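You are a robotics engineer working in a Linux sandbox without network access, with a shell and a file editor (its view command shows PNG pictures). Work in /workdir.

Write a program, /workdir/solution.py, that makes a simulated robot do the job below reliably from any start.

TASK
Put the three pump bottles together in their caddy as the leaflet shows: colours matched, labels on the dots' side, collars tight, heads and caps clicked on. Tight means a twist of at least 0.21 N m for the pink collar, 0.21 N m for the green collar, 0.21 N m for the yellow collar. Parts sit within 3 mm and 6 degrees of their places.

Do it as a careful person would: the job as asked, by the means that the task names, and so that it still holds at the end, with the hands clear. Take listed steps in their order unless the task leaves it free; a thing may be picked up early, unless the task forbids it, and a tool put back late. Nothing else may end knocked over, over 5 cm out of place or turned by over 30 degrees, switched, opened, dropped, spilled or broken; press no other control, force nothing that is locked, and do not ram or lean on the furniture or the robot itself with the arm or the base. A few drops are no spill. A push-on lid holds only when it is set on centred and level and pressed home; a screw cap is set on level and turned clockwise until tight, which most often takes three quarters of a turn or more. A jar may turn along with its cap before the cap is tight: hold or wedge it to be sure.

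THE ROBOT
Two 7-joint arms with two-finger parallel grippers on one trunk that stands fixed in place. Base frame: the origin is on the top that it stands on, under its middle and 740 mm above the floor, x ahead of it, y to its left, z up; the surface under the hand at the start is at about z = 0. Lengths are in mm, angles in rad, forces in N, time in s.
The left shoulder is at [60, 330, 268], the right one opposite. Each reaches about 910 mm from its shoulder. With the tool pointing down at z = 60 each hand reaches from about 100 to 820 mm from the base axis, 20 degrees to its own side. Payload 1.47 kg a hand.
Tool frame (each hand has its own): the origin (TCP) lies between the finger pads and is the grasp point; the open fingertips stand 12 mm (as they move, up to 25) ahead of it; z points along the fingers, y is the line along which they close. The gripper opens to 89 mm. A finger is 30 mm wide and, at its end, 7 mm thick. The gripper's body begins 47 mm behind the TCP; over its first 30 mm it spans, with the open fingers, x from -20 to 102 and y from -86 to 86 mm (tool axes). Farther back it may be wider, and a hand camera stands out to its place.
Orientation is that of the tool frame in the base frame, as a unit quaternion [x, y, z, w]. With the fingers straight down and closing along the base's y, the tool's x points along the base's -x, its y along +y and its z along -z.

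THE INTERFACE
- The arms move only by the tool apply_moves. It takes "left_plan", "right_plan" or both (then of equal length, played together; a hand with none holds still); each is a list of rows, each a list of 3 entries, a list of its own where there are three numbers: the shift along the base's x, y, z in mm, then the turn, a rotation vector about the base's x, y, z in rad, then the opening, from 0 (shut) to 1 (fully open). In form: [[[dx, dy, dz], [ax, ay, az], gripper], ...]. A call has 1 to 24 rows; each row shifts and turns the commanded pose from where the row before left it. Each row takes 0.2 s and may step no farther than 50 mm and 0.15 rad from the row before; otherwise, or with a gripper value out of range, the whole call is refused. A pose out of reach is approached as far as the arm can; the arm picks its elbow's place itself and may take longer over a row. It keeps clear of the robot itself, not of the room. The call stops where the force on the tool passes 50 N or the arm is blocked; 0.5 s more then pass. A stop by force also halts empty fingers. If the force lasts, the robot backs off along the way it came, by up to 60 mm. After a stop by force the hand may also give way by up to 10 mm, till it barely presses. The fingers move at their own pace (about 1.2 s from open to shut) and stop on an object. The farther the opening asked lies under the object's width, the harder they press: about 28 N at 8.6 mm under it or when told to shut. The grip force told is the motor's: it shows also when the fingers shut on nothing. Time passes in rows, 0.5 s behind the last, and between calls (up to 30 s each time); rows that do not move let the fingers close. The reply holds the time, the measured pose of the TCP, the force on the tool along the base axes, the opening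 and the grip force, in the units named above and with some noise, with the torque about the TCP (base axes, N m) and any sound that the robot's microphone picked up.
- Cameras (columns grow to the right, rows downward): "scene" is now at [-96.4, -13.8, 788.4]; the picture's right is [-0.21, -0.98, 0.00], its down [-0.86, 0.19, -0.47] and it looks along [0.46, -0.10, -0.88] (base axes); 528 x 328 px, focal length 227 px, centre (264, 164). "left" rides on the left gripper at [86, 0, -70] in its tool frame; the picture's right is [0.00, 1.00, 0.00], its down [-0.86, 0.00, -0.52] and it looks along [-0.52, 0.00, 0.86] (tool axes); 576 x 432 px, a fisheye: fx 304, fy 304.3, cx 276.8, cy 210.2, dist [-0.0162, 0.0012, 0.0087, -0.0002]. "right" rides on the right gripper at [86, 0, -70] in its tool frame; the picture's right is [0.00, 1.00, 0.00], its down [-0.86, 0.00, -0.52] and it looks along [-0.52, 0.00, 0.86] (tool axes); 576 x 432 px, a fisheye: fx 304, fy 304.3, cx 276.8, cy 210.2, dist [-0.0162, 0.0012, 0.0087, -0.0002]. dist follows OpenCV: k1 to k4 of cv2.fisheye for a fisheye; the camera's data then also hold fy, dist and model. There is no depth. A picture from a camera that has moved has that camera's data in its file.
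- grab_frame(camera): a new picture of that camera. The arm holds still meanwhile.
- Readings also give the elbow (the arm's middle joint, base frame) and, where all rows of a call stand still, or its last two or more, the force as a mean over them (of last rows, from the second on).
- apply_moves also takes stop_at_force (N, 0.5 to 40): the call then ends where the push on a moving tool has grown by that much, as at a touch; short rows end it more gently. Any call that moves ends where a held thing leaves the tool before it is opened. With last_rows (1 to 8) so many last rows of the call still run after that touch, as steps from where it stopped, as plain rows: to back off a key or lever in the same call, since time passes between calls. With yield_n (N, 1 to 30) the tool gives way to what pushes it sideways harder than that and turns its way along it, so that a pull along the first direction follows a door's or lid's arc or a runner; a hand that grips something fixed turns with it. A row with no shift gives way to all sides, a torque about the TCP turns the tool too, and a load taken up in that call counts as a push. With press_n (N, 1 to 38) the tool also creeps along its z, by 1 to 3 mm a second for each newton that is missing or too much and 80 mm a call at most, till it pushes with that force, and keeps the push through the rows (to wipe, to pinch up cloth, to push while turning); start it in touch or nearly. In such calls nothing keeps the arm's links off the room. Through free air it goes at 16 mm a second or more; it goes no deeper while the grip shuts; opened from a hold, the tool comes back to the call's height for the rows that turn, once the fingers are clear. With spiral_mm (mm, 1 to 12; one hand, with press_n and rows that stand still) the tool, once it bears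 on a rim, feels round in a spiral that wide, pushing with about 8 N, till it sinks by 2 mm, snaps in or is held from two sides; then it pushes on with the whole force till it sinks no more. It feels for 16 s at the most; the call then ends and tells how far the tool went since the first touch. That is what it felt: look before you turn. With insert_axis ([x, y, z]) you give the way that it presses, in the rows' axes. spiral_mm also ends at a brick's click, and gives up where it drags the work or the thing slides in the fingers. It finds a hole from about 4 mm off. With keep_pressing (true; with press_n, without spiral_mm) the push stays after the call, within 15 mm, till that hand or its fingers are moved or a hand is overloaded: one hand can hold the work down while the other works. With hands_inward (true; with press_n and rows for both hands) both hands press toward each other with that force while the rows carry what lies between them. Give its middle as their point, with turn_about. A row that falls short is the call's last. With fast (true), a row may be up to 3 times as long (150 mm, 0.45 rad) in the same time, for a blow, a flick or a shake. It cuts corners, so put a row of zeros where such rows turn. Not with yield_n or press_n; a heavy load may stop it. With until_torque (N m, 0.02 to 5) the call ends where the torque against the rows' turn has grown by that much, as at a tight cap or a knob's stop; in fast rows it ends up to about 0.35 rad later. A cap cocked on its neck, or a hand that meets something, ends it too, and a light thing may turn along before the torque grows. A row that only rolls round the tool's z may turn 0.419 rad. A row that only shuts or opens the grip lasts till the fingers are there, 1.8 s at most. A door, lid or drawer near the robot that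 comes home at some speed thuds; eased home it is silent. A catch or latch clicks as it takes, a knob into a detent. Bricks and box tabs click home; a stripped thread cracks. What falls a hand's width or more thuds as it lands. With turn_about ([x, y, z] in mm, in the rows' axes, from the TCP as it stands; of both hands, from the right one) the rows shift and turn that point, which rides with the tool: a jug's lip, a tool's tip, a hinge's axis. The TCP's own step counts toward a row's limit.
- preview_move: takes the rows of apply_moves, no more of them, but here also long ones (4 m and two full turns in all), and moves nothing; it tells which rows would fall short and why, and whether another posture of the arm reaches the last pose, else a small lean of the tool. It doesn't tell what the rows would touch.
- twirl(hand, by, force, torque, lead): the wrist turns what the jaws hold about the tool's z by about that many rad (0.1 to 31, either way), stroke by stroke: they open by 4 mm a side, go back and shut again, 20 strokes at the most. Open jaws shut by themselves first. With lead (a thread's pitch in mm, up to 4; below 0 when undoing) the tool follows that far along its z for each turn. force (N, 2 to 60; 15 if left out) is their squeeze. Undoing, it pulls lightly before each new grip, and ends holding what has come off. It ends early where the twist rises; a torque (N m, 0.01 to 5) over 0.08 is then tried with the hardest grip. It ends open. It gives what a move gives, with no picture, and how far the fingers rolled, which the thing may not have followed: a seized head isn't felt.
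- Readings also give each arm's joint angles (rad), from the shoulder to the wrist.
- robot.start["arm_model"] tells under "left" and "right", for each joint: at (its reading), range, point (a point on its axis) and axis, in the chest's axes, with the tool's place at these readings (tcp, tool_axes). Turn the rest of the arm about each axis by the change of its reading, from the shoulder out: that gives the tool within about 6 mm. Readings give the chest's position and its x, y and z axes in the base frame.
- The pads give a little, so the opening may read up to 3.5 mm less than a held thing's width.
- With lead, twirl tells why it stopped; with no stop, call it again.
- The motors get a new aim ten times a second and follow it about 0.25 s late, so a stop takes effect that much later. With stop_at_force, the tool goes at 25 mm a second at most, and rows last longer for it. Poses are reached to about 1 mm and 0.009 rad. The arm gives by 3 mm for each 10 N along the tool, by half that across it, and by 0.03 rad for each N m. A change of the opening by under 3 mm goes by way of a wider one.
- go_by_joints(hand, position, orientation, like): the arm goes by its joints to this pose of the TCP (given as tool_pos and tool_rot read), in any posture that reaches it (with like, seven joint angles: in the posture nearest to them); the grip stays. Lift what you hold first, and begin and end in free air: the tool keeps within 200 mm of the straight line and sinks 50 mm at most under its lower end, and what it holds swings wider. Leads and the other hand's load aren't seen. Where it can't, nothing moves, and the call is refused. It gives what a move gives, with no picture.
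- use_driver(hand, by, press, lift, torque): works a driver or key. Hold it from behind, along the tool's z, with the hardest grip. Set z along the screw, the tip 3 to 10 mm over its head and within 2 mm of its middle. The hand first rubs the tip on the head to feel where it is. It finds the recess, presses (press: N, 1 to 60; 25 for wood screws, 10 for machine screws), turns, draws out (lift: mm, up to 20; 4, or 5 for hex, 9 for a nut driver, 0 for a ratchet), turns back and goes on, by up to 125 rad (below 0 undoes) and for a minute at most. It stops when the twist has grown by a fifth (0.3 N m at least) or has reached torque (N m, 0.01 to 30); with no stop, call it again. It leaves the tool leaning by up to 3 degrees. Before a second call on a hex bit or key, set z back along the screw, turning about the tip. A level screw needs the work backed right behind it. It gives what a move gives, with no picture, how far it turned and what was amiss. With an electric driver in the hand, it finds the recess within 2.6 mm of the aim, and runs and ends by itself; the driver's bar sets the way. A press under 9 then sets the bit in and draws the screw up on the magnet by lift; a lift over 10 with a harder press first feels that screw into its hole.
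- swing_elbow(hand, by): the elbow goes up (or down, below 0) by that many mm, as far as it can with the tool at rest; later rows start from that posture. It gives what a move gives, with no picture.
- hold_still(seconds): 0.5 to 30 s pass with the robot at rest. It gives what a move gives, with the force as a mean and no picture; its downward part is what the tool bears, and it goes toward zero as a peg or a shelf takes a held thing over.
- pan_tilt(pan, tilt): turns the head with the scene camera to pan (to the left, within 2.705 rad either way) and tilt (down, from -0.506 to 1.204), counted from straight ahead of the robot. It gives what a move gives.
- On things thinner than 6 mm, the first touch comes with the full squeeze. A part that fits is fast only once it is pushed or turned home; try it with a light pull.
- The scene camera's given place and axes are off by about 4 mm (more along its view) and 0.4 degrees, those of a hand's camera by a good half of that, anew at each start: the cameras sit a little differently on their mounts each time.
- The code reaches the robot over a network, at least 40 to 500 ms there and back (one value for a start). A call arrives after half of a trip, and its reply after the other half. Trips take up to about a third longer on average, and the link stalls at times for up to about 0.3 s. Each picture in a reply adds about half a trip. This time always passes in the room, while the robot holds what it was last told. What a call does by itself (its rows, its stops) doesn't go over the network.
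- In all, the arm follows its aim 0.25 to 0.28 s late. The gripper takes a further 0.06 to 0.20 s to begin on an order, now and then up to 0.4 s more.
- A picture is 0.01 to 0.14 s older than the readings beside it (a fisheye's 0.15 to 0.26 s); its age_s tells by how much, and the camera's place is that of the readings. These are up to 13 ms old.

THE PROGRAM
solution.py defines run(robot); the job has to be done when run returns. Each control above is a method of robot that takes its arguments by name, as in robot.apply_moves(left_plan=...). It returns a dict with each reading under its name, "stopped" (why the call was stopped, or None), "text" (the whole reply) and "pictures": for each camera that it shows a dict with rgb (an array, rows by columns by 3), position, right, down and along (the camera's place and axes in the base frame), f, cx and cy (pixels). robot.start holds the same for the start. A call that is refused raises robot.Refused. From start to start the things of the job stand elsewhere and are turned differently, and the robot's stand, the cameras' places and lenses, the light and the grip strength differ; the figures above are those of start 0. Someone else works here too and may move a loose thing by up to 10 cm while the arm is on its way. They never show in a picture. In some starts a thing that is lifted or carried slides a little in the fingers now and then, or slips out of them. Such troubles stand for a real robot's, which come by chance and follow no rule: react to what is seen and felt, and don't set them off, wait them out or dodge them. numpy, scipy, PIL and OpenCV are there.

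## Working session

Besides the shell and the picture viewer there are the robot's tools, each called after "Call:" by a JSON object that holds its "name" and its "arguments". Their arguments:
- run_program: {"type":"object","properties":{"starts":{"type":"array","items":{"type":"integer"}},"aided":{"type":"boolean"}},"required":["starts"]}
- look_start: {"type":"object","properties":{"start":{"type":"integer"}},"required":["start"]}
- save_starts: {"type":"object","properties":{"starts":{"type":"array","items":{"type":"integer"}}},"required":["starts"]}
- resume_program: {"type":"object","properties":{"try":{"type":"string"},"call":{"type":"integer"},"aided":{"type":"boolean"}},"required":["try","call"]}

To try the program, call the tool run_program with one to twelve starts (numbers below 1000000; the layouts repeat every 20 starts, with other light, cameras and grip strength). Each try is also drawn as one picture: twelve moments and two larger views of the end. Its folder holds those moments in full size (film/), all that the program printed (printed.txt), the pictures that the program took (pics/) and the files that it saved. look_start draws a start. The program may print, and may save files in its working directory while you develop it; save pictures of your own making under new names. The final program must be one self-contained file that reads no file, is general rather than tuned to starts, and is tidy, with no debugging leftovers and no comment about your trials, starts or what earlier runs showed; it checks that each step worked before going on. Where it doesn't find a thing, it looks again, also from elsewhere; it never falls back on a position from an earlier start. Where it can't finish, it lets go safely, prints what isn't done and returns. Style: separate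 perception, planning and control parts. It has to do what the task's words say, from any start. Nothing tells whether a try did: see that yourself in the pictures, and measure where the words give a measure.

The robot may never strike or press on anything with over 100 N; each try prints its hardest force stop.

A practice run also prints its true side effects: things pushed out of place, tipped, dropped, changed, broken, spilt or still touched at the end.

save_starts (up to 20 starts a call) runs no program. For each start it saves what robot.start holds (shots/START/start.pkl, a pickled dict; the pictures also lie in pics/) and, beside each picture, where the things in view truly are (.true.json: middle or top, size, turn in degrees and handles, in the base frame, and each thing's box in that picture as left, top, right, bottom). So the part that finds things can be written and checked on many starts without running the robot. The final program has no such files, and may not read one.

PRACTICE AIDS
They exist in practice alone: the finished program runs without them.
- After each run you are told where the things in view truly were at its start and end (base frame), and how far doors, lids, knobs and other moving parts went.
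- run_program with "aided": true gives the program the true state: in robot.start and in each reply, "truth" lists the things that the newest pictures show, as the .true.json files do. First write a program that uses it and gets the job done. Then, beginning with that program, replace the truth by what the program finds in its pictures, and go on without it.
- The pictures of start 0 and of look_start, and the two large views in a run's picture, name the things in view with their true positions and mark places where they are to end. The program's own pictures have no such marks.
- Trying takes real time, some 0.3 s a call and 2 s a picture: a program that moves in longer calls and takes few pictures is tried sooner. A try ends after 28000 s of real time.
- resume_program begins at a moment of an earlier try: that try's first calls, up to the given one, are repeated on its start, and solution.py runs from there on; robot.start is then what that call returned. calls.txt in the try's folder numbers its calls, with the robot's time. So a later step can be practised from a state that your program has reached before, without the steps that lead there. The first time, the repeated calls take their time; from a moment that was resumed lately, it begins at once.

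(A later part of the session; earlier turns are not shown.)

```bash
cd /workdir; cat src/a_geometry.py src/b_models.py
```

```text
"""Puts three pump bottles together in their caddy.

The file has six parts: geometry, models, perception, planning, control and the job.
Lengths are in mm, angles in rad, forces in N. A pose is a 4 x 4 matrix in the base frame.
"""
import contextlib
import functools
import heapq
import itertools
import math
from collections import namedtuple

import cv2
import numpy as np
from scipy import ndimage
from scipy.spatial.transform import Rotation

# ======================================================================================
# Geometry
# ======================================================================================

X, Y, Z = np.eye(3)
TAU = 2 * math.pi


def turn(vector):
    """The rotation matrix of a rotation vector."""
    return cv2.Rodrigues(np.asarray(vector, float))[0]


def turn_vector(matrix):
    """The rotation vector of a rotation matrix."""
    return cv2.Rodrigues(np.ascontiguousarray(matrix))[0].ravel()


def make_pose(position=(0, 0, 0), rotation=None):
    pose = np.eye(4)
    pose[:3, 3] = position
    if rotation is not None:
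        pose[:3, :3] = rotation
    return pose


def inverse(pose):
    return make_pose(-pose[:3, 3] @ pose[:3, :3], pose[:3, :3].T)


def to_outer(pose, points):
    """Points given in the pose's own frame, in the frame that the pose is given in."""
    return np.asarray(points) @ pose[:3, :3].T + pose[:3, 3]


def to_inner(pose, points):
    return (np.asarray(points) - pose[:3, 3]) @ pose[:3, :3]


def shifted(pose, shift):
    return make_pose(pose[:3, 3] + shift, pose[:3, :3])


def turned(pose, vector, pivot):
    """The pose turned by a rotation vector about a point."""
    rotation = turn(vector)
    return make_pose(pivot + rotation @ (pose[:3, 3] - pivot), rotation @ pose[:3, :3])


def difference(goal, start):
    """The shift and the rotation vector that lead from start to goal."""
    return goal[:3, 3] - start[:3, 3], turn_vector(goal[:3, :3] @ start[:3, :3].T)


def norm(vectors):
    return np.sqrt(np.square(vectors).sum(-1))


def unit(vectors):
    return vectors / (norm(vectors)[..., None] + 1e-12)


def wrap(angle):
    return (angle + math.pi) % TAU - math.pi


def heading(vector):
    return math.atan2(vector[1], vector[0])


def level(angle):
    """The horizontal unit vector with that heading."""
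    return np.array([math.cos(angle), math.sin(angle), 0.0])


def tilt_of(pose):
    """The angle between the pose's z axis and the vertical."""
    return math.acos(np.clip(pose[2, 2], -1, 1))


def circle(count):
    return np.arange(count) * TAU / count


def ring(radius, z, count=16):
    return np.array([radius * level(angle) + z * Z for angle in circle(count)])


def lattice(xs, ys, zs):
    """All combinations of the coordinates, as an array indexed by x, y, z."""
    return np.stack(np.meshgrid(xs, ys, zs, indexing="ij"), -1).astype(float)


def axes_along(z_axis):
    """A rotation matrix whose z axis points along the vector."""
    z_axis = unit(z_axis)
    x_axis = unit(np.cross(Y if abs(z_axis[1]) < 0.9 else X, z_axis))
    return np.column_stack([x_axis, np.cross(z_axis, x_axis), z_axis])


class Block:
    """A prism with rounded upright edges: a box, a cylinder or anything between."""

    def __init__(self, frame, half, radius=0.0, white=False):
        self.frame, self.half, self.radius, self.white = frame, np.array(half, float), radius, white

    def corners(self):
        return self.vertices(4)

    def section(self, per_corner=7):
        """The corners of the cross-section, in order."""
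        corners = []
        for quarter, signs in enumerate([(1, 1), (-1, 1), (-1, -1), (1, -1)]):
            for angle in (quarter + np.linspace(0, 1, per_corner if self.radius else 1)) * TAU / 4:
                corners.append(signs * (self.half[:2] - self.radius) + self.radius * level(angle)[:2])
        return np.array(corners)

    def vertices(self, per_corner=7):
        section = self.section(per_corner)
        ends = [np.column_stack([section, np.full(len(section), z)]) for z in (-self.half[2], self.half[2])]
        return to_outer(self.frame, np.vstack(ends))

    def surface(self, spacing):
        """Points that cover the block's faces and edges."""
        steps = [np.linspace(-half, half, math.ceil(2 * half / spacing) + 1) for half in self.half]
        points = lattice(*steps).reshape(-1, 3)
        points = points[(abs(points) >= self.half - 1e-6).any(1)]
        if self.radius:
            core = np.clip(points[:, :2], self.radius - self.half[:2], self.half[:2] - self.radius)
            out = points[:, :2] - core
            points[:, :2] = core + out * np.minimum(1, self.radius / (norm(out) + 1e-9))[:, None]
        return to_outer(self.frame, points)


def box(xs, ys, zs, radius=0.0, frame=np.eye(4)):
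    low, high = np.sort([xs, ys, zs], axis=1).T
    return Block(frame @ make_pose((low + high) / 2), (high - low) / 2, radius)


def rod(start, end, radius, white=False):
    start, end = np.array(start, float), np.array(end, float)
    frame = make_pose((start + end) / 2, axes_along(end - start))
    return Block(frame, (radius, radius, norm(end - start) / 2), radius, white)


def disc(radius, bottom, top, white=False):
    return rod(bottom * Z, top * Z, radius, white)


class Solid:
    """A set of blocks, packed for distance and line-of-sight tests."""

    SLABS = np.array([level(angle) for angle in circle(12)[:6]] + [Z])

    def __init__(self, frames, halves, radii):
        self.frames, self.halves, self.radii = frames, halves, radii

    @classmethod
    def of(cls, blocks):
        return cls(np.array([block.frame for block in blocks]).reshape(-1, 4, 4),
                   np.array([block.half for block in blocks]).reshape(-1, 3),
                   np.array([block.radius for block in blocks], float))

    @classmethod
    def union(cls, solids):
        solids = [NOTHING] + list(solids)
        return cls(np.concatenate([solid.frames for solid in solids]),
                   np.concatenate([solid.halves for solid in solids]),
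                   np.concatenate([solid.radii for solid in solids]))

    def at(self, pose):
        return Solid(pose @ self.frames, self.halves, self.radii)

    def only(self, choice):
        return Solid(self.frames[choice], self.halves[choice], self.radii[choice])

    def distance(self, points):
        """The signed distance of each point from the nearest block."""
        if not len(self.radii):
            return np.full(len(points), np.inf)
        out = abs((points - self.frames[:, None, :3, 3]) @ self.frames[:, :3, :3]) - self.halves[:, None]
        radii = self.radii[:, None]
        x, y, z = out[..., 0] + radii, out[..., 1] + radii, out[..., 2]
        side = np.hypot(np.maximum(x, 0), np.maximum(y, 0)) + np.minimum(np.maximum(x, y), 0) - radii
        return (np.hypot(np.maximum(side, 0), np.maximum(z, 0)) + np.minimum(np.maximum(side, z), 0)).min(0)

    def first_hit(self, eye, points, grow=0.0):
        """Where the sight line to each point first meets a block: 0 at the eye, 1 at the point."""
        rays = points - eye
        misses = np.full(len(points), np.inf)
        if not len(points) or not len(self.radii):
            return misses
        middle = unit(rays.mean(0))
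        spread = math.acos(np.clip((unit(rays) @ middle).min(), -1, 1))
        towards = self.frames[:, :3, 3] - eye
        sizes = (norm(self.halves) + abs(grow)) / norm(towards)
        sizes = np.where(sizes < 1, np.arcsin(np.minimum(sizes, 1)), math.pi)
        near = self.only(np.arccos(np.clip(unit(towards) @ middle, -1, 1)) < spread + sizes)
        if not len(near.radii):
            return misses
        rounding = near.radii[:, None] * [1, 1, 0]
        extents = (near.halves - rounding) @ abs(self.SLABS.T) + near.radii[:, None] * (1 - self.SLABS[:, 2])
        normals = near.frames[:, :3, :3] @ self.SLABS.T
        offsets = (near.frames[:, None, :3, 3] - eye) @ normals
        rates = 1 / (rays @ normals + 1e-9)
        middles, spans = offsets * rates, (extents[:, None] + grow) * abs(rates)
        enter, leave = (middles - spans).max(2), (middles + spans).min(2)
        return np.where((enter < leave) & (leave > 0), enter, np.inf).min(0)


NOTHING = Solid.of([])


# ======================================================================================
# Models of the parts, the furniture and the robot
# ======================================================================================

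COLOURS = ("pink", "green", "yellow")
STEPS = ("bottle", "pump", "collar", "head", "cap")
HANDS = ("left", "right")

# A part's z axis points up when it is assembled; labels, nozzles and the caddy's dots face its -y.
POCKETS = {"pink": -75.0, "green": 0.0, "yellow": 75.0}
SEAT_HEIGHTS = {"bottle": 10.0, "pump": 116.0, "collar": 103.0, "head": 136.5, "cap": 94.0}
CADDY_HEIGHT = 40.0
BOARD_HEIGHT = 8.0
RACK_HEIGHT = 116.0
LEAFLET_SHEET = make_pose((0, 0, 0), turn(Y * math.radians(30.3)))
RACK_PITCH = 70.0
TABLE_SIZE = np.array([800.0, 1400.0])
SIDE_WALL_GAP = 90.0  # from the table's right edge; the back wall stands at its far edge

# A mark tells poses with like outlines apart. Its score is gain * (layer - reference - threshold),
# with the reference taken at a second set of points if there is one.
Mark = namedtuple("Mark", "points normals layer gain threshold reference", defaults=[None])


class Shape:
    """What a kind of thing looks like, in its own frame."""

    def __init__(self, blocks, contours=None, tint=0.5, marks=(), spins=1, flips=False, spacing=3.0):
        self.blocks = blocks
        self.solid = Solid.of(blocks)
        self.contours = contours or blocks
        self.contour_vertices = [block.vertices() for block in self.contours]
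        self.tint = tint
        self.marks = marks
        self.middle = blocks[0].frame[:3, 3]
        self.vertices = np.vstack([block.corners for block in blocks])
        self.size = norm(self.vertices - self.middle).max()
        self.cloud = np.vstack([block.surface(spacing) for block in blocks])
        turns = [np.eye(4)] + [turned(np.eye(4), X * math.pi, self.middle)] * flips
        self.lookalikes = [flip @ make_pose(rotation=turn(Z * spin)) for flip in turns for spin in circle(spins)]


def square(half, zs, radius=0.0, x=0.0):
    return box((x - half, x + half), (-half, half), zs, radius)


def make_shapes():
    label = lattice([-10, 0, 10], [-23], [44, 56, 68]).reshape(-1, 3)
    nozzle = np.array([[0, -y, 10.5] for y in (11.5, 12.5, 13.5)])
    pockets = [square(23.75, (CADDY_HEIGHT, CADDY_HEIGHT), x=x) for x in POCKETS.values()]
    dots = [rod((x, -39, 20), (x, -37, 20), 6.0) for x in POCKETS.values()]
    return {
        "bottle": Shape([square(22.9, (0, 83), 5.0), disc(17.1, 83, 89), disc(11.05, 89, 106)],
                        spins=4, flips=True,
                        marks=[Mark(label, -Y, "tint", -4.0, 0.25), Mark(ring(7, 100, 6), None, "tint", 8.0, 0.25)]),
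        "pump": Shape([disc(6.5, 2.6, 17), disc(10.6, 0, 2.6), disc(5.6, -27, 0),
                       disc(2.85, 17, 29, white=True), disc(2.0, -96, -27, white=True)], spacing=2.5),
        "collar": Shape([disc(15.55, 0, 18)], flips=True,
                        marks=[Mark(ring(9.8, 18), Z, "luma", 3.0, -0.2, ring(13.8, 18)),
                               Mark(ring(9.8, 0), -Z, "luma", -3.0, -0.2, ring(13.8, 0))]),
        "head": Shape([disc(8.5, 0, 15), rod((0, -7, 10.5), (0, -14.7, 10.5), 2.4)], spins=24, flips=True,
                      marks=[Mark(nozzle, None, "tint", 4.0, 0.15),
                             Mark(ring(1.5, 15, 6), Z, "luma", 2.0, -0.25, ring(6.5, 15, 6)),
                             Mark(ring(1.5, 0, 6), -Z, "luma", -2.0, -0.25, ring(6.5, 0, 6))], spacing=2.5),
        "cap": Shape([disc(19.3, 0, 64), disc(20.0, 0, 8)], tint=0.2, flips=True,
                     marks=[Mark(ring(20, 4), ring(1, 0), "tint", 4.0, 0.0, ring(19.3, 16))]),
        "caddy": Shape([box((-114, 114), (-38, 38), (0, CADDY_HEIGHT), 12.0)] + dots, spacing=4.0,
                       contours=[box((-114, 114), (-38, 38), (CADDY_HEIGHT, CADDY_HEIGHT), 12.0)] + pockets),
        "board": Shape([box((-120, 120), (-125, 125), (0, BOARD_HEIGHT), 10.0)], tint=0.17, spacing=5.0,
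                       contours=[box((-120, 120), (-125, 125), (BOARD_HEIGHT, BOARD_HEIGHT), 10.0)]),
        "rack": Shape([box((-15, 15), (-102, 102), (108, RACK_HEIGHT))]
                      + [box((-17, 17), (side * 93, side * 103), (0, RACK_HEIGHT)) for side in (-1, 1)],
                      spacing=4.0),
        "leaflet": Shape([box((-2, 6), (-215, 215), (0, 310), frame=LEAFLET_SHEET),
                          box((0, 200), (-215, 215), (0, 6)), box((100, 200), (-215, 215), (0, 170))],
                         contours=[box((0, 0), (-210, 210), (7, 306), frame=LEAFLET_SHEET)], spacing=9.0),
        "post": Shape([disc(43, 0, 85), box((-130, 62), (-26, 26), (78, 104)),
                       rod((0, 0, 90), (-110, 0, 600), 27)], spacing=7.0),
    }


SHAPES = make_shapes()


class Thing:
    """Something on the table, with what is believed about it."""

    def __init__(self, kind, colour=None, pose=None):
        self.kind, self.colour, self.shape = kind, colour, SHAPES[kind]
        self.name = f"{colour} {kind}" if colour else kind
        self.pose = pose
        self.since = 0  # the first view that shows it where it is now
        self.seated = False
        self.last_place = None  # where to look for it if its pose is not known

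    def at(self, pose):
        return Thing(self.kind, self.colour, pose)

    @property
    def middle(self):
        return to_outer(self.pose, self.shape.middle)

    @property
    def solid(self):
        return self.shape.solid.at(self.pose)

    @property
    def cloud(self):
        return to_outer(self.pose, self.shape.cloud)


def other_hand(hand):
    return HANDS[1 - HANDS.index(hand)]


FULL_OPENING = 89.0
CAMERA_MOUNT = make_pose((85.65, 0, -70.25), turn(Y * -0.5433) @ turn(Z * math.pi / 2))
HAND_BODY = [box((-22, 22), (-45, 45), (-78, -47)), box((-38, 38), (-52, 52), (-150, -76), 30.0),
             box((-57, -30), (-18, 18), (-120, -77)), disc(48, -250, -150)]
HAND_CAMERA = [box((66, 107), (-18, 18), (-100, -57)), box((30, 90), (-18, 18), (-127, -82))]


def finger_angle(opening):
    return math.asin((opening / 2 - 9) / 55)


def tip_reach(opening):
    """How far the fingertips stand ahead of the tool's origin."""
    return 55 * math.cos(finger_angle(opening)) - 29.9


def finger_blocks(opening):
    """The fingers and their knuckles, in the tool frame."""
    inner, tip, angle = opening / 2, tip_reach(opening), finger_angle(opening) + 0.42
    knuckle = np.array([35 + 50 * math.sin(angle), -91 + 50 * math.cos(angle)])
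    blocks = []
    for side in (-1, 1):
        blocks.append(box((-15, 15), (side * inner, side * (inner + 9)), (tip - 8, tip)))
        blocks.append(box((-15, 15), (side * inner, side * (inner + 12.5)), (tip - 46, tip - 8)))
        for start, end in (((inner + 11, tip - 46), knuckle), ((35, -91), knuckle)):
            ends = np.array([[0, side * start[0], start[1]], [0, side * end[0], end[1]]])
            along = unit(ends[1] - ends[0])
            frame = make_pose(ends.mean(0), np.column_stack([X, np.cross(along, X), along]))
            blocks.append(Block(frame, (17, 9, norm(ends[1] - ends[0]) / 2 + 7)))
    return blocks


class Kinematics:
    """One arm's joints, as a product of turns about their axes."""

    LINK_RADIUS = 52.0

    def __init__(self, model, chest):
        self.zero = np.array(model["at"])
        self.limits = np.array(model["range"])
        self.limits[3, 1] += 0.1  # with its elbow folded shut, the arm gains a little by swinging it aside
        self.points = to_outer(chest, model["point"])
        self.axes = unit(np.array(model["axis"]) @ chest[:3, :3].T)
        tool_axes = Rotation.from_matrix(np.array(model["tool_axes"]).T).as_matrix()
        self.tool = chest @ make_pose(model["tcp"], tool_axes)
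        self.base = self.points[0] * [1, 1, 0]
        self.cross = np.cross(np.eye(3), self.axes[:, None])

    def forward(self, joints):
        """The tool's pose, and a point on each joint's axis with that axis."""
        angles = (joints - self.zero)[:, None, None]
        turns = np.eye(3) + np.sin(angles) * self.cross + (1 - np.cos(angles)) * (self.cross @ self.cross)
        links = np.tile(np.eye(4), (7, 1, 1))
        links[:, :3, :3] = turns
        links[:, :3, 3] = self.points - (turns @ self.points[:, :, None])[..., 0]
        for index in range(1, 7):
            links[index] = links[index - 1] @ links[index]
        points = (links[:, :3, :3] @ self.points[:, :, None])[..., 0] + links[:, :3, 3]
        return links[6] @ self.tool, points, (links[:, :3, :3] @ self.axes[:, :, None])[..., 0]

    def follow(self, joints, goal, rounds=4, untwist=False):
        """The joints that reach the goal with the least motion, as the arm picks them, or None."""
        joints = np.array(joints, float)
        for _ in range(rounds + 1):
            tool, points, axes = self.forward(joints)
            shift, rotation = difference(goal, tool)
            error = np.concatenate([shift / 300, rotation])
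            twist = np.zeros(7)
            twist[2] = -0.5 * joints[2] * untwist
            if norm(error) < 0.003 and abs(twist[2]) < 0.02:
                return joints
            levers = (tool[:3, 3] - points) / 300
            speeds = axes[:, [1, 2, 0]] * levers[:, [2, 0, 1]] - axes[:, [2, 0, 1]] * levers[:, [1, 2, 0]]
            jacobian = np.hstack([speeds, axes]).T
            error = error * min(1, 0.4 / (norm(error) + 1e-9)) - jacobian @ twist
            joints += twist + jacobian.T @ np.linalg.solve(jacobian @ jacobian.T + 1e-4 * np.eye(6), error)
        return None

    def natural(self, goal):
        """The joints for a pose with the tool pointing down and the elbow up, or None."""
        bearing = heading(goal[:3, 3] - self.base)
        roll = wrap(bearing - heading(goal[:3, 0]))
        joints = self.follow([bearing * self.axes[0, 2], 0, 0, 2, 0, 1.3, roll], goal, 25, untwist=True)
        if joints is None:
            return None
        joints[6] = wrap(joints[6])
        return joints if self.slack(joints) > 0.1 else None

    def slack(self, joints):
        """How far the joints are from their nearest limit."""
        return min((joints - self.limits[:, 0]).min(), (self.limits[:, 1] - joints).min())

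    def spine(self, joints):
        """Points along the middle of the arm, from its foot to above the wrist."""
        tool, points, _ = self.forward(joints)
        return np.array([self.base, points[1], points[3], points[5], to_outer(tool, -Z * 240)])

    def blocks(self, joints):
        spine = self.spine(joints)
        links = [rod(start, end, self.LINK_RADIUS) for start, end in zip(spine, spine[1:])]
        return links + [rod(self.base, self.base + Z * 14, 64)]

    def foot_room(self):
        """The room round the arm's foot that the robot keeps its hands out of."""
        tiers = [(0, 0, 14, 67), (18, 14, 24, 58), (18, 24, 95, 67), (0, 95, 330, 76)]
        return [rod(self.base + [ahead, 0, bottom], self.base + [ahead, 0, top], radius)
                for ahead, bottom, top, radius in tiers]

    def room(self, joints):
        """The room round the whole arm that the robot keeps the other arm out of."""
        spine = self.spine(joints)
        links = [rod(start, end, 100) for start, end in zip(spine[1:], spine[2:])]
        return self.foot_room() + [rod(self.base + Z * 195, self.base + Z * 340, 133)] + links
```

```bash
cd /workdir; sed -n 1,420p src/c_perception.py
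```

```text
# ======================================================================================
# Perception
# ======================================================================================

EDGE_BIAS = 0.4  # px by which a coloured outline shows inside its true place
EDGE_NOISE = 0.45  # px
NO_MATCH, FAIR_FIT, GOOD_FIT = 0.22, 0.38, 0.52  # shares of an outline that lie on edges in the pictures

# What is expected of a pose: it is near the anchor, with these spreads of shift and turn along the axes.
Prior = namedtuple("Prior", "anchor axes spread")
Edges = namedtuple("Edges", "points normals offsets expected")
# quality is the share of an outline that lies on edges, lead tells how surely the part's sides are told
# apart, and merit ranks rival fits.
Fit = namedtuple("Fit", "merit quality lead pose")
NO_FIT = Fit(0.0, 0.0, 0.0, None)
# By how much a part stands above its seat, leans, and is turned about the vertical.
Offset = namedtuple("Offset", "height lean turn")


def layer(logs, name):
    """Brightness or the strength of a colour, from log RGB values relative to the table's."""
    if name == "luma":
        return logs.mean(-1)
    red, blue = logs[..., 0] - logs[..., 1], logs[..., 2] - logs[..., 1]
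    if name == "pink":
        return np.maximum(0.88 * red + 0.47 * blue, 0)
    if name == "green":
        return np.maximum(-0.9 * red - 0.2 * blue, 0)
    if name == "yellow":
        return np.maximum(-0.9 * blue - 1.35 * abs(red), 0)
    return np.clip(0.55 * red - 0.83 * blue, 0, 0.25)


class Camera:
    """What is learnt about a hand's camera: how it sits on its mount, and the table's colour in it."""

    def __init__(self):
        self.offset = np.eye(4)
        self.balance(np.full(3, 110.0))

    def balance(self, table_colour):
        levels = np.arange(256)[:, None, None] / table_colour
        self.logs = np.log(0.92 * levels + 0.08).astype(np.float32)


class View:
    """A picture from a hand's camera, with the robot's shape when it was taken."""

    def __init__(self, picture, camera, robot_solid, number):
        self.image = np.ascontiguousarray(picture["rgb"], np.uint8)
        self.camera, self.robot_solid, self.number = camera, robot_solid, number
        axes = np.column_stack([picture["right"], picture["down"], picture["along"]])
        self.told_pose = make_pose(picture["position"], Rotation.from_matrix(axes).as_matrix())
        self.focal = np.array([picture["f"], picture["fy"]])
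        self.centre = np.array([picture["cx"], picture["cy"]])
        self.distortion = np.append(np.asarray(picture["dist"])[::-1], 1.0)

    @property
    def pose(self):
        return self.told_pose @ self.camera.offset

    @property
    def eye(self):
        return self.pose[:3, 3]

    def project(self, points):
        """The pixels of the points, and which of them fall into the usable part of the picture."""
        local = to_inner(self.pose, points)
        radius = np.hypot(local[..., 0], local[..., 1]) + 1e-9
        angle = np.arctan2(radius, local[..., 2])
        scale = angle * np.polyval(self.distortion, np.minimum(angle, 1.3) ** 2) / radius
        pixels = local[..., :2] * scale[..., None] * self.focal + self.centre
        inside = (abs(pixels - [288, 193]) < [282, 187]).all(-1) & (angle < 1.0)
        return pixels, inside

    def rays(self, pixels):
        flat = (pixels - self.centre) / self.focal
        radius = norm(flat) + 1e-9
        angle = radius
        for _ in range(5):
            angle = radius / np.polyval(self.distortion, angle ** 2)
        local = np.concatenate([flat * (np.sin(angle) / radius)[..., None], np.cos(angle)[..., None]], -1)
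        return local @ self.pose[:3, :3].T

    def colours(self, pixels):
        """RGB values at a two-dimensional array of pixels."""
        return cv2.remap(self.image, pixels.astype(np.float32), None, cv2.INTER_LINEAR)

    def layer(self, name, colours=None):
        return layer(cv2.LUT(self.image if colours is None else colours, self.camera.logs), name)

    def free_pixels(self, solid):
        """A coarse mask of the pixels that do not show the solid."""
        height, width = self.image.shape[:2]
        columns, rows = np.meshgrid(np.arange(4, width, 8), np.arange(4, height, 8))
        ends = self.eye + self.rays(np.column_stack([columns.ravel(), rows.ravel()]))
        free = np.isinf(solid.first_hit(self.eye, ends, 2.0)).reshape(rows.shape)
        return cv2.resize(free.astype(np.float32), (width, height))

    def cover(self, things):
        """A mask of the pixels that the things take up."""
        mask = np.zeros(self.image.shape[:2], np.uint8)
        for thing in things:
            for block in thing.shape.blocks:
                pixels, inside = self.project(to_outer(thing.pose, block.corners))
                if inside.any():
                    cv2.fillConvexPoly(mask, cv2.convexHull(pixels.round().astype(np.int32)), 1)
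        return cv2.dilate(mask, np.ones((5, 5), np.uint8)) > 0


def vote(evidence, points, doubt=0.6):
    """The weighted mean of image values at the points, over (view, values, weights) triples."""
    total, weight = np.zeros(points.shape[:-1]), np.full(points.shape[:-1], doubt)
    for view, values, weights in evidence:
        pixels, inside = view.project(points)
        columns, rows = (pixels[inside] + 0.5).astype(int).T
        total[inside] += values[rows, columns] * weights[rows, columns]
        weight[inside] += weights[rows, columns]
    return total / weight


def peaks(scores, count, spacing):
    """The indices of the highest local maxima."""
    indices = np.argwhere(scores >= ndimage.maximum_filter(scores, spacing))
    return [tuple(index) for index in indices[np.argsort(-scores[tuple(indices.T)])[:count]]]


# ---- Outlines and edges --------------------------------------------------------------

def outline(thing, view):
    """Points on the thing's outline, their outward normals, which are white, and which have it behind them."""
    shape, eye = thing.shape, to_inner(thing.pose, view.eye)
    axes = axes_along(shape.middle - eye)
    step = np.clip(shape.size * view.focal[0] / norm(shape.middle - eye) / 16, 1.5, 5)
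    points, tangents, white, backed = [], [], [], []
    for index, (block, vertices) in enumerate(zip(shape.contours, shape.contour_vertices)):
        flat = (vertices - eye) @ axes
        flat = flat[:, :2] / np.maximum(flat[:, 2:], 20) * view.focal[0]
        starts = cv2.convexHull(flat.astype(np.float32), returnPoints=False)[:, 0]
        ends = np.roll(starts, -1)
        lengths = norm(flat[ends] - flat[starts]) + 1e-9
        marks = np.arange(0, lengths.sum(), step)
        sides = np.minimum(np.searchsorted(lengths.cumsum(), marks, "right"), len(starts) - 1)
        along = vertices[ends[sides]] - vertices[starts[sides]]
        found = vertices[ends[sides]] - along * ((lengths.cumsum()[sides] - marks) / lengths[sides])[:, None]
        hits = np.full(len(found), np.inf)
        if shape.contours is shape.blocks and len(shape.blocks) > 1:
            others = shape.solid.only([not other.white and other is not block for other in shape.blocks])
            hits = others.first_hit(eye, found, -0.8 if block.white else 0.2)
        keep = hits > 0.999 if block.white else np.isinf(hits)
        points.append(found[keep])
        tangents.append(along[keep])
        white.append(np.full(keep.sum(), block.white))
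        backed.append(np.isfinite(hits[keep]))
    points = np.vstack(points)
    normals = unit(np.cross(np.vstack(tangents), points - eye))
    return to_outer(thing.pose, points), normals @ thing.pose[:3, :3].T, np.concatenate(white), np.concatenate(backed)


def find_edges(thing, view, others, twins, reach):
    """Looks for the thing's outline within reach (px) of where it is expected.

    Points behind other things are left out. White points count only against the thing's own colour,
    coloured ones only against anything else.
    The normals come back scaled to px per mm, the offsets in px.
    """
    points, normals, white, backed = outline(thing, view)
    eye = view.eye
    pixels, usable = view.project(points)
    usable &= others.first_hit(eye, points, 0.5) > 1
    usable &= view.robot_solid.first_hit(eye, points, 0.5) > 1
    if white.any():
        backed |= np.isfinite(twins.first_hit(eye, points, -0.8))
    usable &= np.where(white, backed, np.isinf(twins.first_hit(eye, points, 0.8)))
    points, normals, white, pixels = points[usable], normals[usable], white[usable], pixels[usable]
    if not len(points):
        return Edges(points, normals, np.zeros(0), 0)
    scale = view.focal[0] / norm(points - eye)
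    outward = view.project(points + normals / scale[:, None])[0] - pixels
    steps = np.arange(-reach - 4, reach + 4.1, 0.5)
    colours = view.colours(pixels[:, None] + steps[:, None] * outward[:, None])
    if thing.colour:
        values = view.layer(thing.colour, colours) * np.where(white, -0.6, 1)[:, None]
        contrast = (values[:, 3:-13] + values[:, 5:-11] - values[:, 11:-5] - values[:, 13:-3]) / 2
        least = 0.35 * thing.shape.tint * np.where(white, 0.4, 1)
    else:
        values = view.layer("luma", colours)
        contrast, least = abs(values[:, 6:-10] - values[:, 10:-6]), 0.07
    best = (contrast * (1 - 0.4 * (steps[8:-8] / reach) ** 2)).argmax(1)
    rows = np.arange(len(points))
    window = colours[rows[:, None], best[:, None] + np.arange(2, 15)].astype(float)
    inner, outer = window[:, :2].mean(1), window[:, -2:].mean(1)
    step = inner - outer
    share = ((window - outer[:, None]) * step[:, None]).sum(2) / (norm(step)[:, None] ** 2 + 1e-6)
    fine = (np.clip(share, -0.2, 1.2)[:, 1:-1].sum(1) - 5.5) * 0.5
    found = (contrast[rows, best] > least) & (abs(fine) < 1.6) & (norm(step) > 7)
    offsets = steps[best + 8] + fine + (EDGE_BIAS * ~white if thing.colour else 0)
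    return Edges(points[found], (normals * scale[:, None])[found], offsets[found], len(points))


def edge_slopes(edges, pivot):
    """How the edges' places change with a shift and a turn about the pivot."""
    return np.hstack([edges.normals, np.cross(edges.points - pivot, edges.normals)])


def robust_step(slopes, offsets, weights, stiffness, pull, tolerance):
    """Weighted least squares with a prior, giving way to outliers."""
    step = np.zeros(len(pull))
    for _ in range(4):
        weighted = slopes.T * weights / (1 + ((offsets - slopes @ step) / tolerance) ** 2) ** 2
        step = np.linalg.solve(weighted @ slopes + stiffness, weighted @ offsets + stiffness @ pull)
    return step


def loose_prior(pose, shift=15.0, angle=0.3):
    return Prior(pose, np.eye(3), [shift] * 3 + [angle] * 3)


def upright_prior(pose, shift=15.0, lean=0.002):
    return Prior(pose, np.eye(3), [shift, shift, 0.1, lean, lean, 0.3])


# ---- Candidate poses -----------------------------------------------------------------

def trial_rotations(kind):
    """Ways that a part may stand, lean or lie, grouped by tilt."""
    spins = circle(24)[:6] if kind == "bottle" else [0]
    groups = [[turn(Z * spin) for spin in spins]]
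    for tilts, ways in [([25, 47, 68], circle(24))] + [([90], ways) for ways in circle(24).reshape(2, 4, 3).swapaxes(0, 1)]:
        groups.append([turn(Z * way) @ turn(Y * math.radians(tilt)) for tilt in tilts for way in ways.flat])
    return groups


def template(shape, step):
    """Points inside and just outside the coloured blocks, relative to the middle, with their weights."""
    solid = shape.solid.only([not block.white for block in shape.blocks])
    span = np.arange(-80, 80, step)
    points = lattice(span, span, span).reshape(-1, 3)
    distances = solid.distance(points + shape.middle)
    pick = np.random.default_rng(0).permutation
    core = pick(points[(distances < -1) & (distances > -3 * step)])[:120]
    shell = pick(points[(distances > step) & (distances < 2.6 * step)])[:120]
    return np.vstack([core, shell]), np.repeat([1 / len(core), -0.7 / len(shell)], [len(core), len(shell)])


def match_template(evidence, thing, place, supports):
    """The best poses near a place, one for each group of tilts, from where the colour fills space."""
    shape = thing.shape
    step, roam = (4.0, 7) if shape.size > 30 and thing.kind != "pump" else (2.5, 5)
    points, weights = template(shape, step)
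    reach = math.ceil(norm(points).max() / step) + 1
    trials = [[(rotation, support - ((shape.vertices - shape.middle) @ rotation[2]).min())
               for rotation in group for support in supports(rotation)] for group in trial_rotations(thing.kind)]
    heights = [height for group in trials for _, height in group]
    span = np.arange(-reach - roam, reach + roam + 1) * step
    levels = np.arange(min(heights) - reach * step, max(heights) + (reach + 1) * step, step)
    volume = vote(evidence, lattice(place[0] + span, place[1] + span, levels))
    strides = np.array(volume.strides) // volume.itemsize
    shifts = lattice(np.arange(-roam, roam + 1), np.arange(-roam, roam + 1), [0]).reshape(-1, 3)
    bases = ((shifts + [reach + roam, reach + roam, 0]) @ strides).astype(int)
    matches = []
    for group in filter(None, trials):
        best = []
        for rotation, height in group:
            cells = np.round((points @ rotation.T + (height - levels[0]) * Z) / step).astype(int) @ strides
            scores = volume.ravel()[bases[:, None] + cells] @ weights
            middle = [place[0], place[1], height] + shifts[scores.argmax()] * step
            best.append((scores.max(), make_pose(middle - rotation @ shape.middle, rotation)))
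        matches.append(max(best, key=lambda match: match[0]))
    return matches


def triangulate_features(views):
    """Points in space at which the pictures show the same small pattern."""
    detector, matcher = cv2.SIFT_create(700, contrastThreshold=0.02), cv2.BFMatcher()
    features = []
    for view in views:
        spots, codes = detector.detectAndCompute(cv2.cvtColor(view.image, cv2.COLOR_RGB2GRAY), None)
        if len(spots) > 10:
            features.append((view.eye, view.rays(np.array([spot.pt for spot in spots])), codes))
    points = [np.zeros((0, 3))]
    for (eye_a, rays_a, codes_a), (eye_b, rays_b, codes_b) in itertools.combinations(features, 2):
        pairs = [(first.queryIdx, first.trainIdx) for first, second in matcher.knnMatch(codes_a, codes_b, 2)
                 if first.distance < 0.8 * second.distance]
        if not pairs:
            continue
        a, b = rays_a[[pair[0] for pair in pairs]], rays_b[[pair[1] for pair in pairs]]
        across = np.cross(a, b)
        range_a = (np.cross(eye_b - eye_a, b) * across).sum(1) / (norm(across) ** 2 + 1e-9)
        gap = abs(unit(across) @ (eye_b - eye_a))
        points.append((eye_a + a * range_a[:, None])[(gap < 4) & (range_a > 100) & (norm(across) > 0.15)])
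    return np.vstack(points)


# ---- The scene -----------------------------------------------------------------------

class Scene:
    """Everything on the table, kept up to date from the hand cameras' pictures."""

    def __init__(self):
        self.cameras = {hand: Camera() for hand in HANDS}
        self.views = []
        self.view_count = 0
        self.table = np.array([[-50.0, -700.0], [630.0, 500.0]])  # opposite corners, cautious till measured
        self.caddy = Thing("caddy")
        self.parts = {(kind, colour): Thing(kind, colour) for kind in STEPS for colour in COLOURS}
        self.boards = []
        self.leaflet, self.rack = Thing("leaflet"), Thing("rack")
        self.post = Thing("post", pose=np.eye(4))

    def add_view(self, hand, picture, robot_solid):
        view = View(picture, self.cameras[hand], robot_solid, self.view_count)
        self.views = self.views[-44:] + [view]
        self.view_count += 1
        return view

    def table_grid(self, step, z, margin=10.0):
        (near, right), (far, left) = self.table + [[margin], [-margin]]
        return lattice(np.arange(near, far, step), np.arange(right, left, step), [z])[:, :, 0]

    def walls(self):
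        """The x of the back wall and the y of the side wall, on the safe side."""
        return self.table[1, 0] - 8, self.table[0, 1] - SIDE_WALL_GAP + 8

    def things(self, without=()):
        """All things whose place is known, except the boards."""
        things = [self.caddy, self.leaflet, self.rack, self.post, *self.parts.values()]
        names = [thing.name for thing in without]
        return [thing for thing in things if thing.pose is not None and thing.name not in names]

    def moved(self, thing, pose):
        """Notes that the earlier pictures no longer hold for the thing."""
        thing.pose, thing.since = pose, self.view_count

    def lose(self, part, place):
        """Notes that the part has to be looked for, beginning at the place."""
        self.moved(part, None)
        part.last_place = place

    def seat(self, part):
        """The part's pose in the finished set, centred on what it goes onto."""
        seat = self.caddy.pose @ make_pose((POCKETS[part.colour], 0, SEAT_HEIGHTS[part.kind]))
        base = self.parts["pump" if part.kind == "head" else "bottle", part.colour]
        if base.seated and base is not part:
            seat[:2, 3] = base.pose[:2, 3]
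        return seat

    def loose_parts(self):
        return [part for part in self.parts.values() if part.pose is not None and not part.seated]

    def views_of(self, thing, count=6):
        """The nearest pictures that show the thing where it is now."""
        middle = thing.middle
        views = [view for view in self.views if view.number >= thing.since and view.project(middle)[1]]
        return sorted(views, key=lambda view: norm(view.eye - middle))[:count]

    def supports(self, place):
        """The heights of the surfaces on which something near the place may rest."""
        heights = [0.0]
        if any(board.solid.distance(place[None] * [1, 1, 0])[0] < 30 for board in self.boards):
            heights.append(BOARD_HEIGHT)
        if self.caddy.pose is not None and self.caddy.solid.distance(place[None] * [1, 1, 0])[0] < 5:
            heights += [SEAT_HEIGHTS["bottle"], CADDY_HEIGHT]
        return heights

    # -- Fitting outlines to edges

    def edges(self, thing, views, reach):
        others = self.things([thing])
        twins = Solid.union(other.solid for other in others if thing.colour and other.colour == thing.colour)
        solid = Solid.union(other.solid for other in others)
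        return [find_edges(thing, view, solid, twins, reach) for view in views]

    def fit(self, jobs, reaches, calibrate=False):
        """Moves things, and if asked the cameras too, till their outlines lie on edges in the pictures.

        Each job is a thing with its views and its prior.
        """
        cameras = list(self.cameras.values()) if calibrate else []
        size = 6 * (len(jobs) + len(cameras))
        for reach in reaches:
            stiffness, pull, rows = np.zeros((size, size)), np.zeros(size), []
            for index, (thing, views, prior) in enumerate(jobs):
                own = slice(6 * index, 6 * index + 6)
                axes = np.kron(np.eye(2), prior.axes)
                stiffness[own, own] = axes / np.square(prior.spread) @ axes.T
                pull[own] = np.concatenate([to_outer(prior.anchor, thing.shape.middle) - thing.middle,
                                            difference(prior.anchor, thing.pose)[1]])
                for view, edges in zip(views, self.edges(thing, views, reach)):
                    slopes = np.zeros((len(edges.offsets), size))
                    slopes[:, own] = edge_slopes(edges, thing.middle)
                    if calibrate:
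                        start = 6 * (len(jobs) + cameras.index(view.camera))
                        to_camera = np.kron(np.eye(2), view.pose[:3, :3])
                        slopes[:, start:start + 6] = -edge_slopes(edges, view.eye) @ to_camera
                    weight = min(1, thing.shape.size ** 0.5 * 4 / max(edges.expected, 1)) / EDGE_NOISE ** 2
                    rows.append((slopes, edges.offsets, np.full(len(slopes), weight)))
            for index, camera in enumerate(cameras, len(jobs)):
                own = slice(6 * index, 6 * index + 6)
                stiffness[own, own] = np.diag(np.repeat([3.0, 0.005], 3) ** -2)
                pull[own] = np.concatenate(difference(np.eye(4), camera.offset))
            if not rows:
                return
            step = robust_step(*map(np.concatenate, zip(*rows)), stiffness, pull, 0.5 + reach / 2).reshape(-1, 6)
            for (thing, _, _), change in zip(jobs, step):
                thing.pose = shifted(turned(thing.pose, change[3:], thing.middle), change[:3])
            for camera, change in zip(cameras, step[len(jobs):]):
                camera.offset = camera.offset @ make_pose(change[:3], turn(change[3:]))

    def quality(self, thing, views):
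        """The share of the thing's visible outline that lies on edges in the pictures."""
        edges = self.edges(thing, views, 3)
        on_edge = sum(np.exp(-(each.offsets / 1.3) ** 2).sum() for each in edges)
        return on_edge / (sum(each.expected for each in edges) + 5)

    def mark_score(self, thing, pose, views, marks=None):
        """How well the pictures show labels, nozzles, rims and holes where this pose puts them."""
        others = Solid.union(other.solid for other in self.things([thing]))
```

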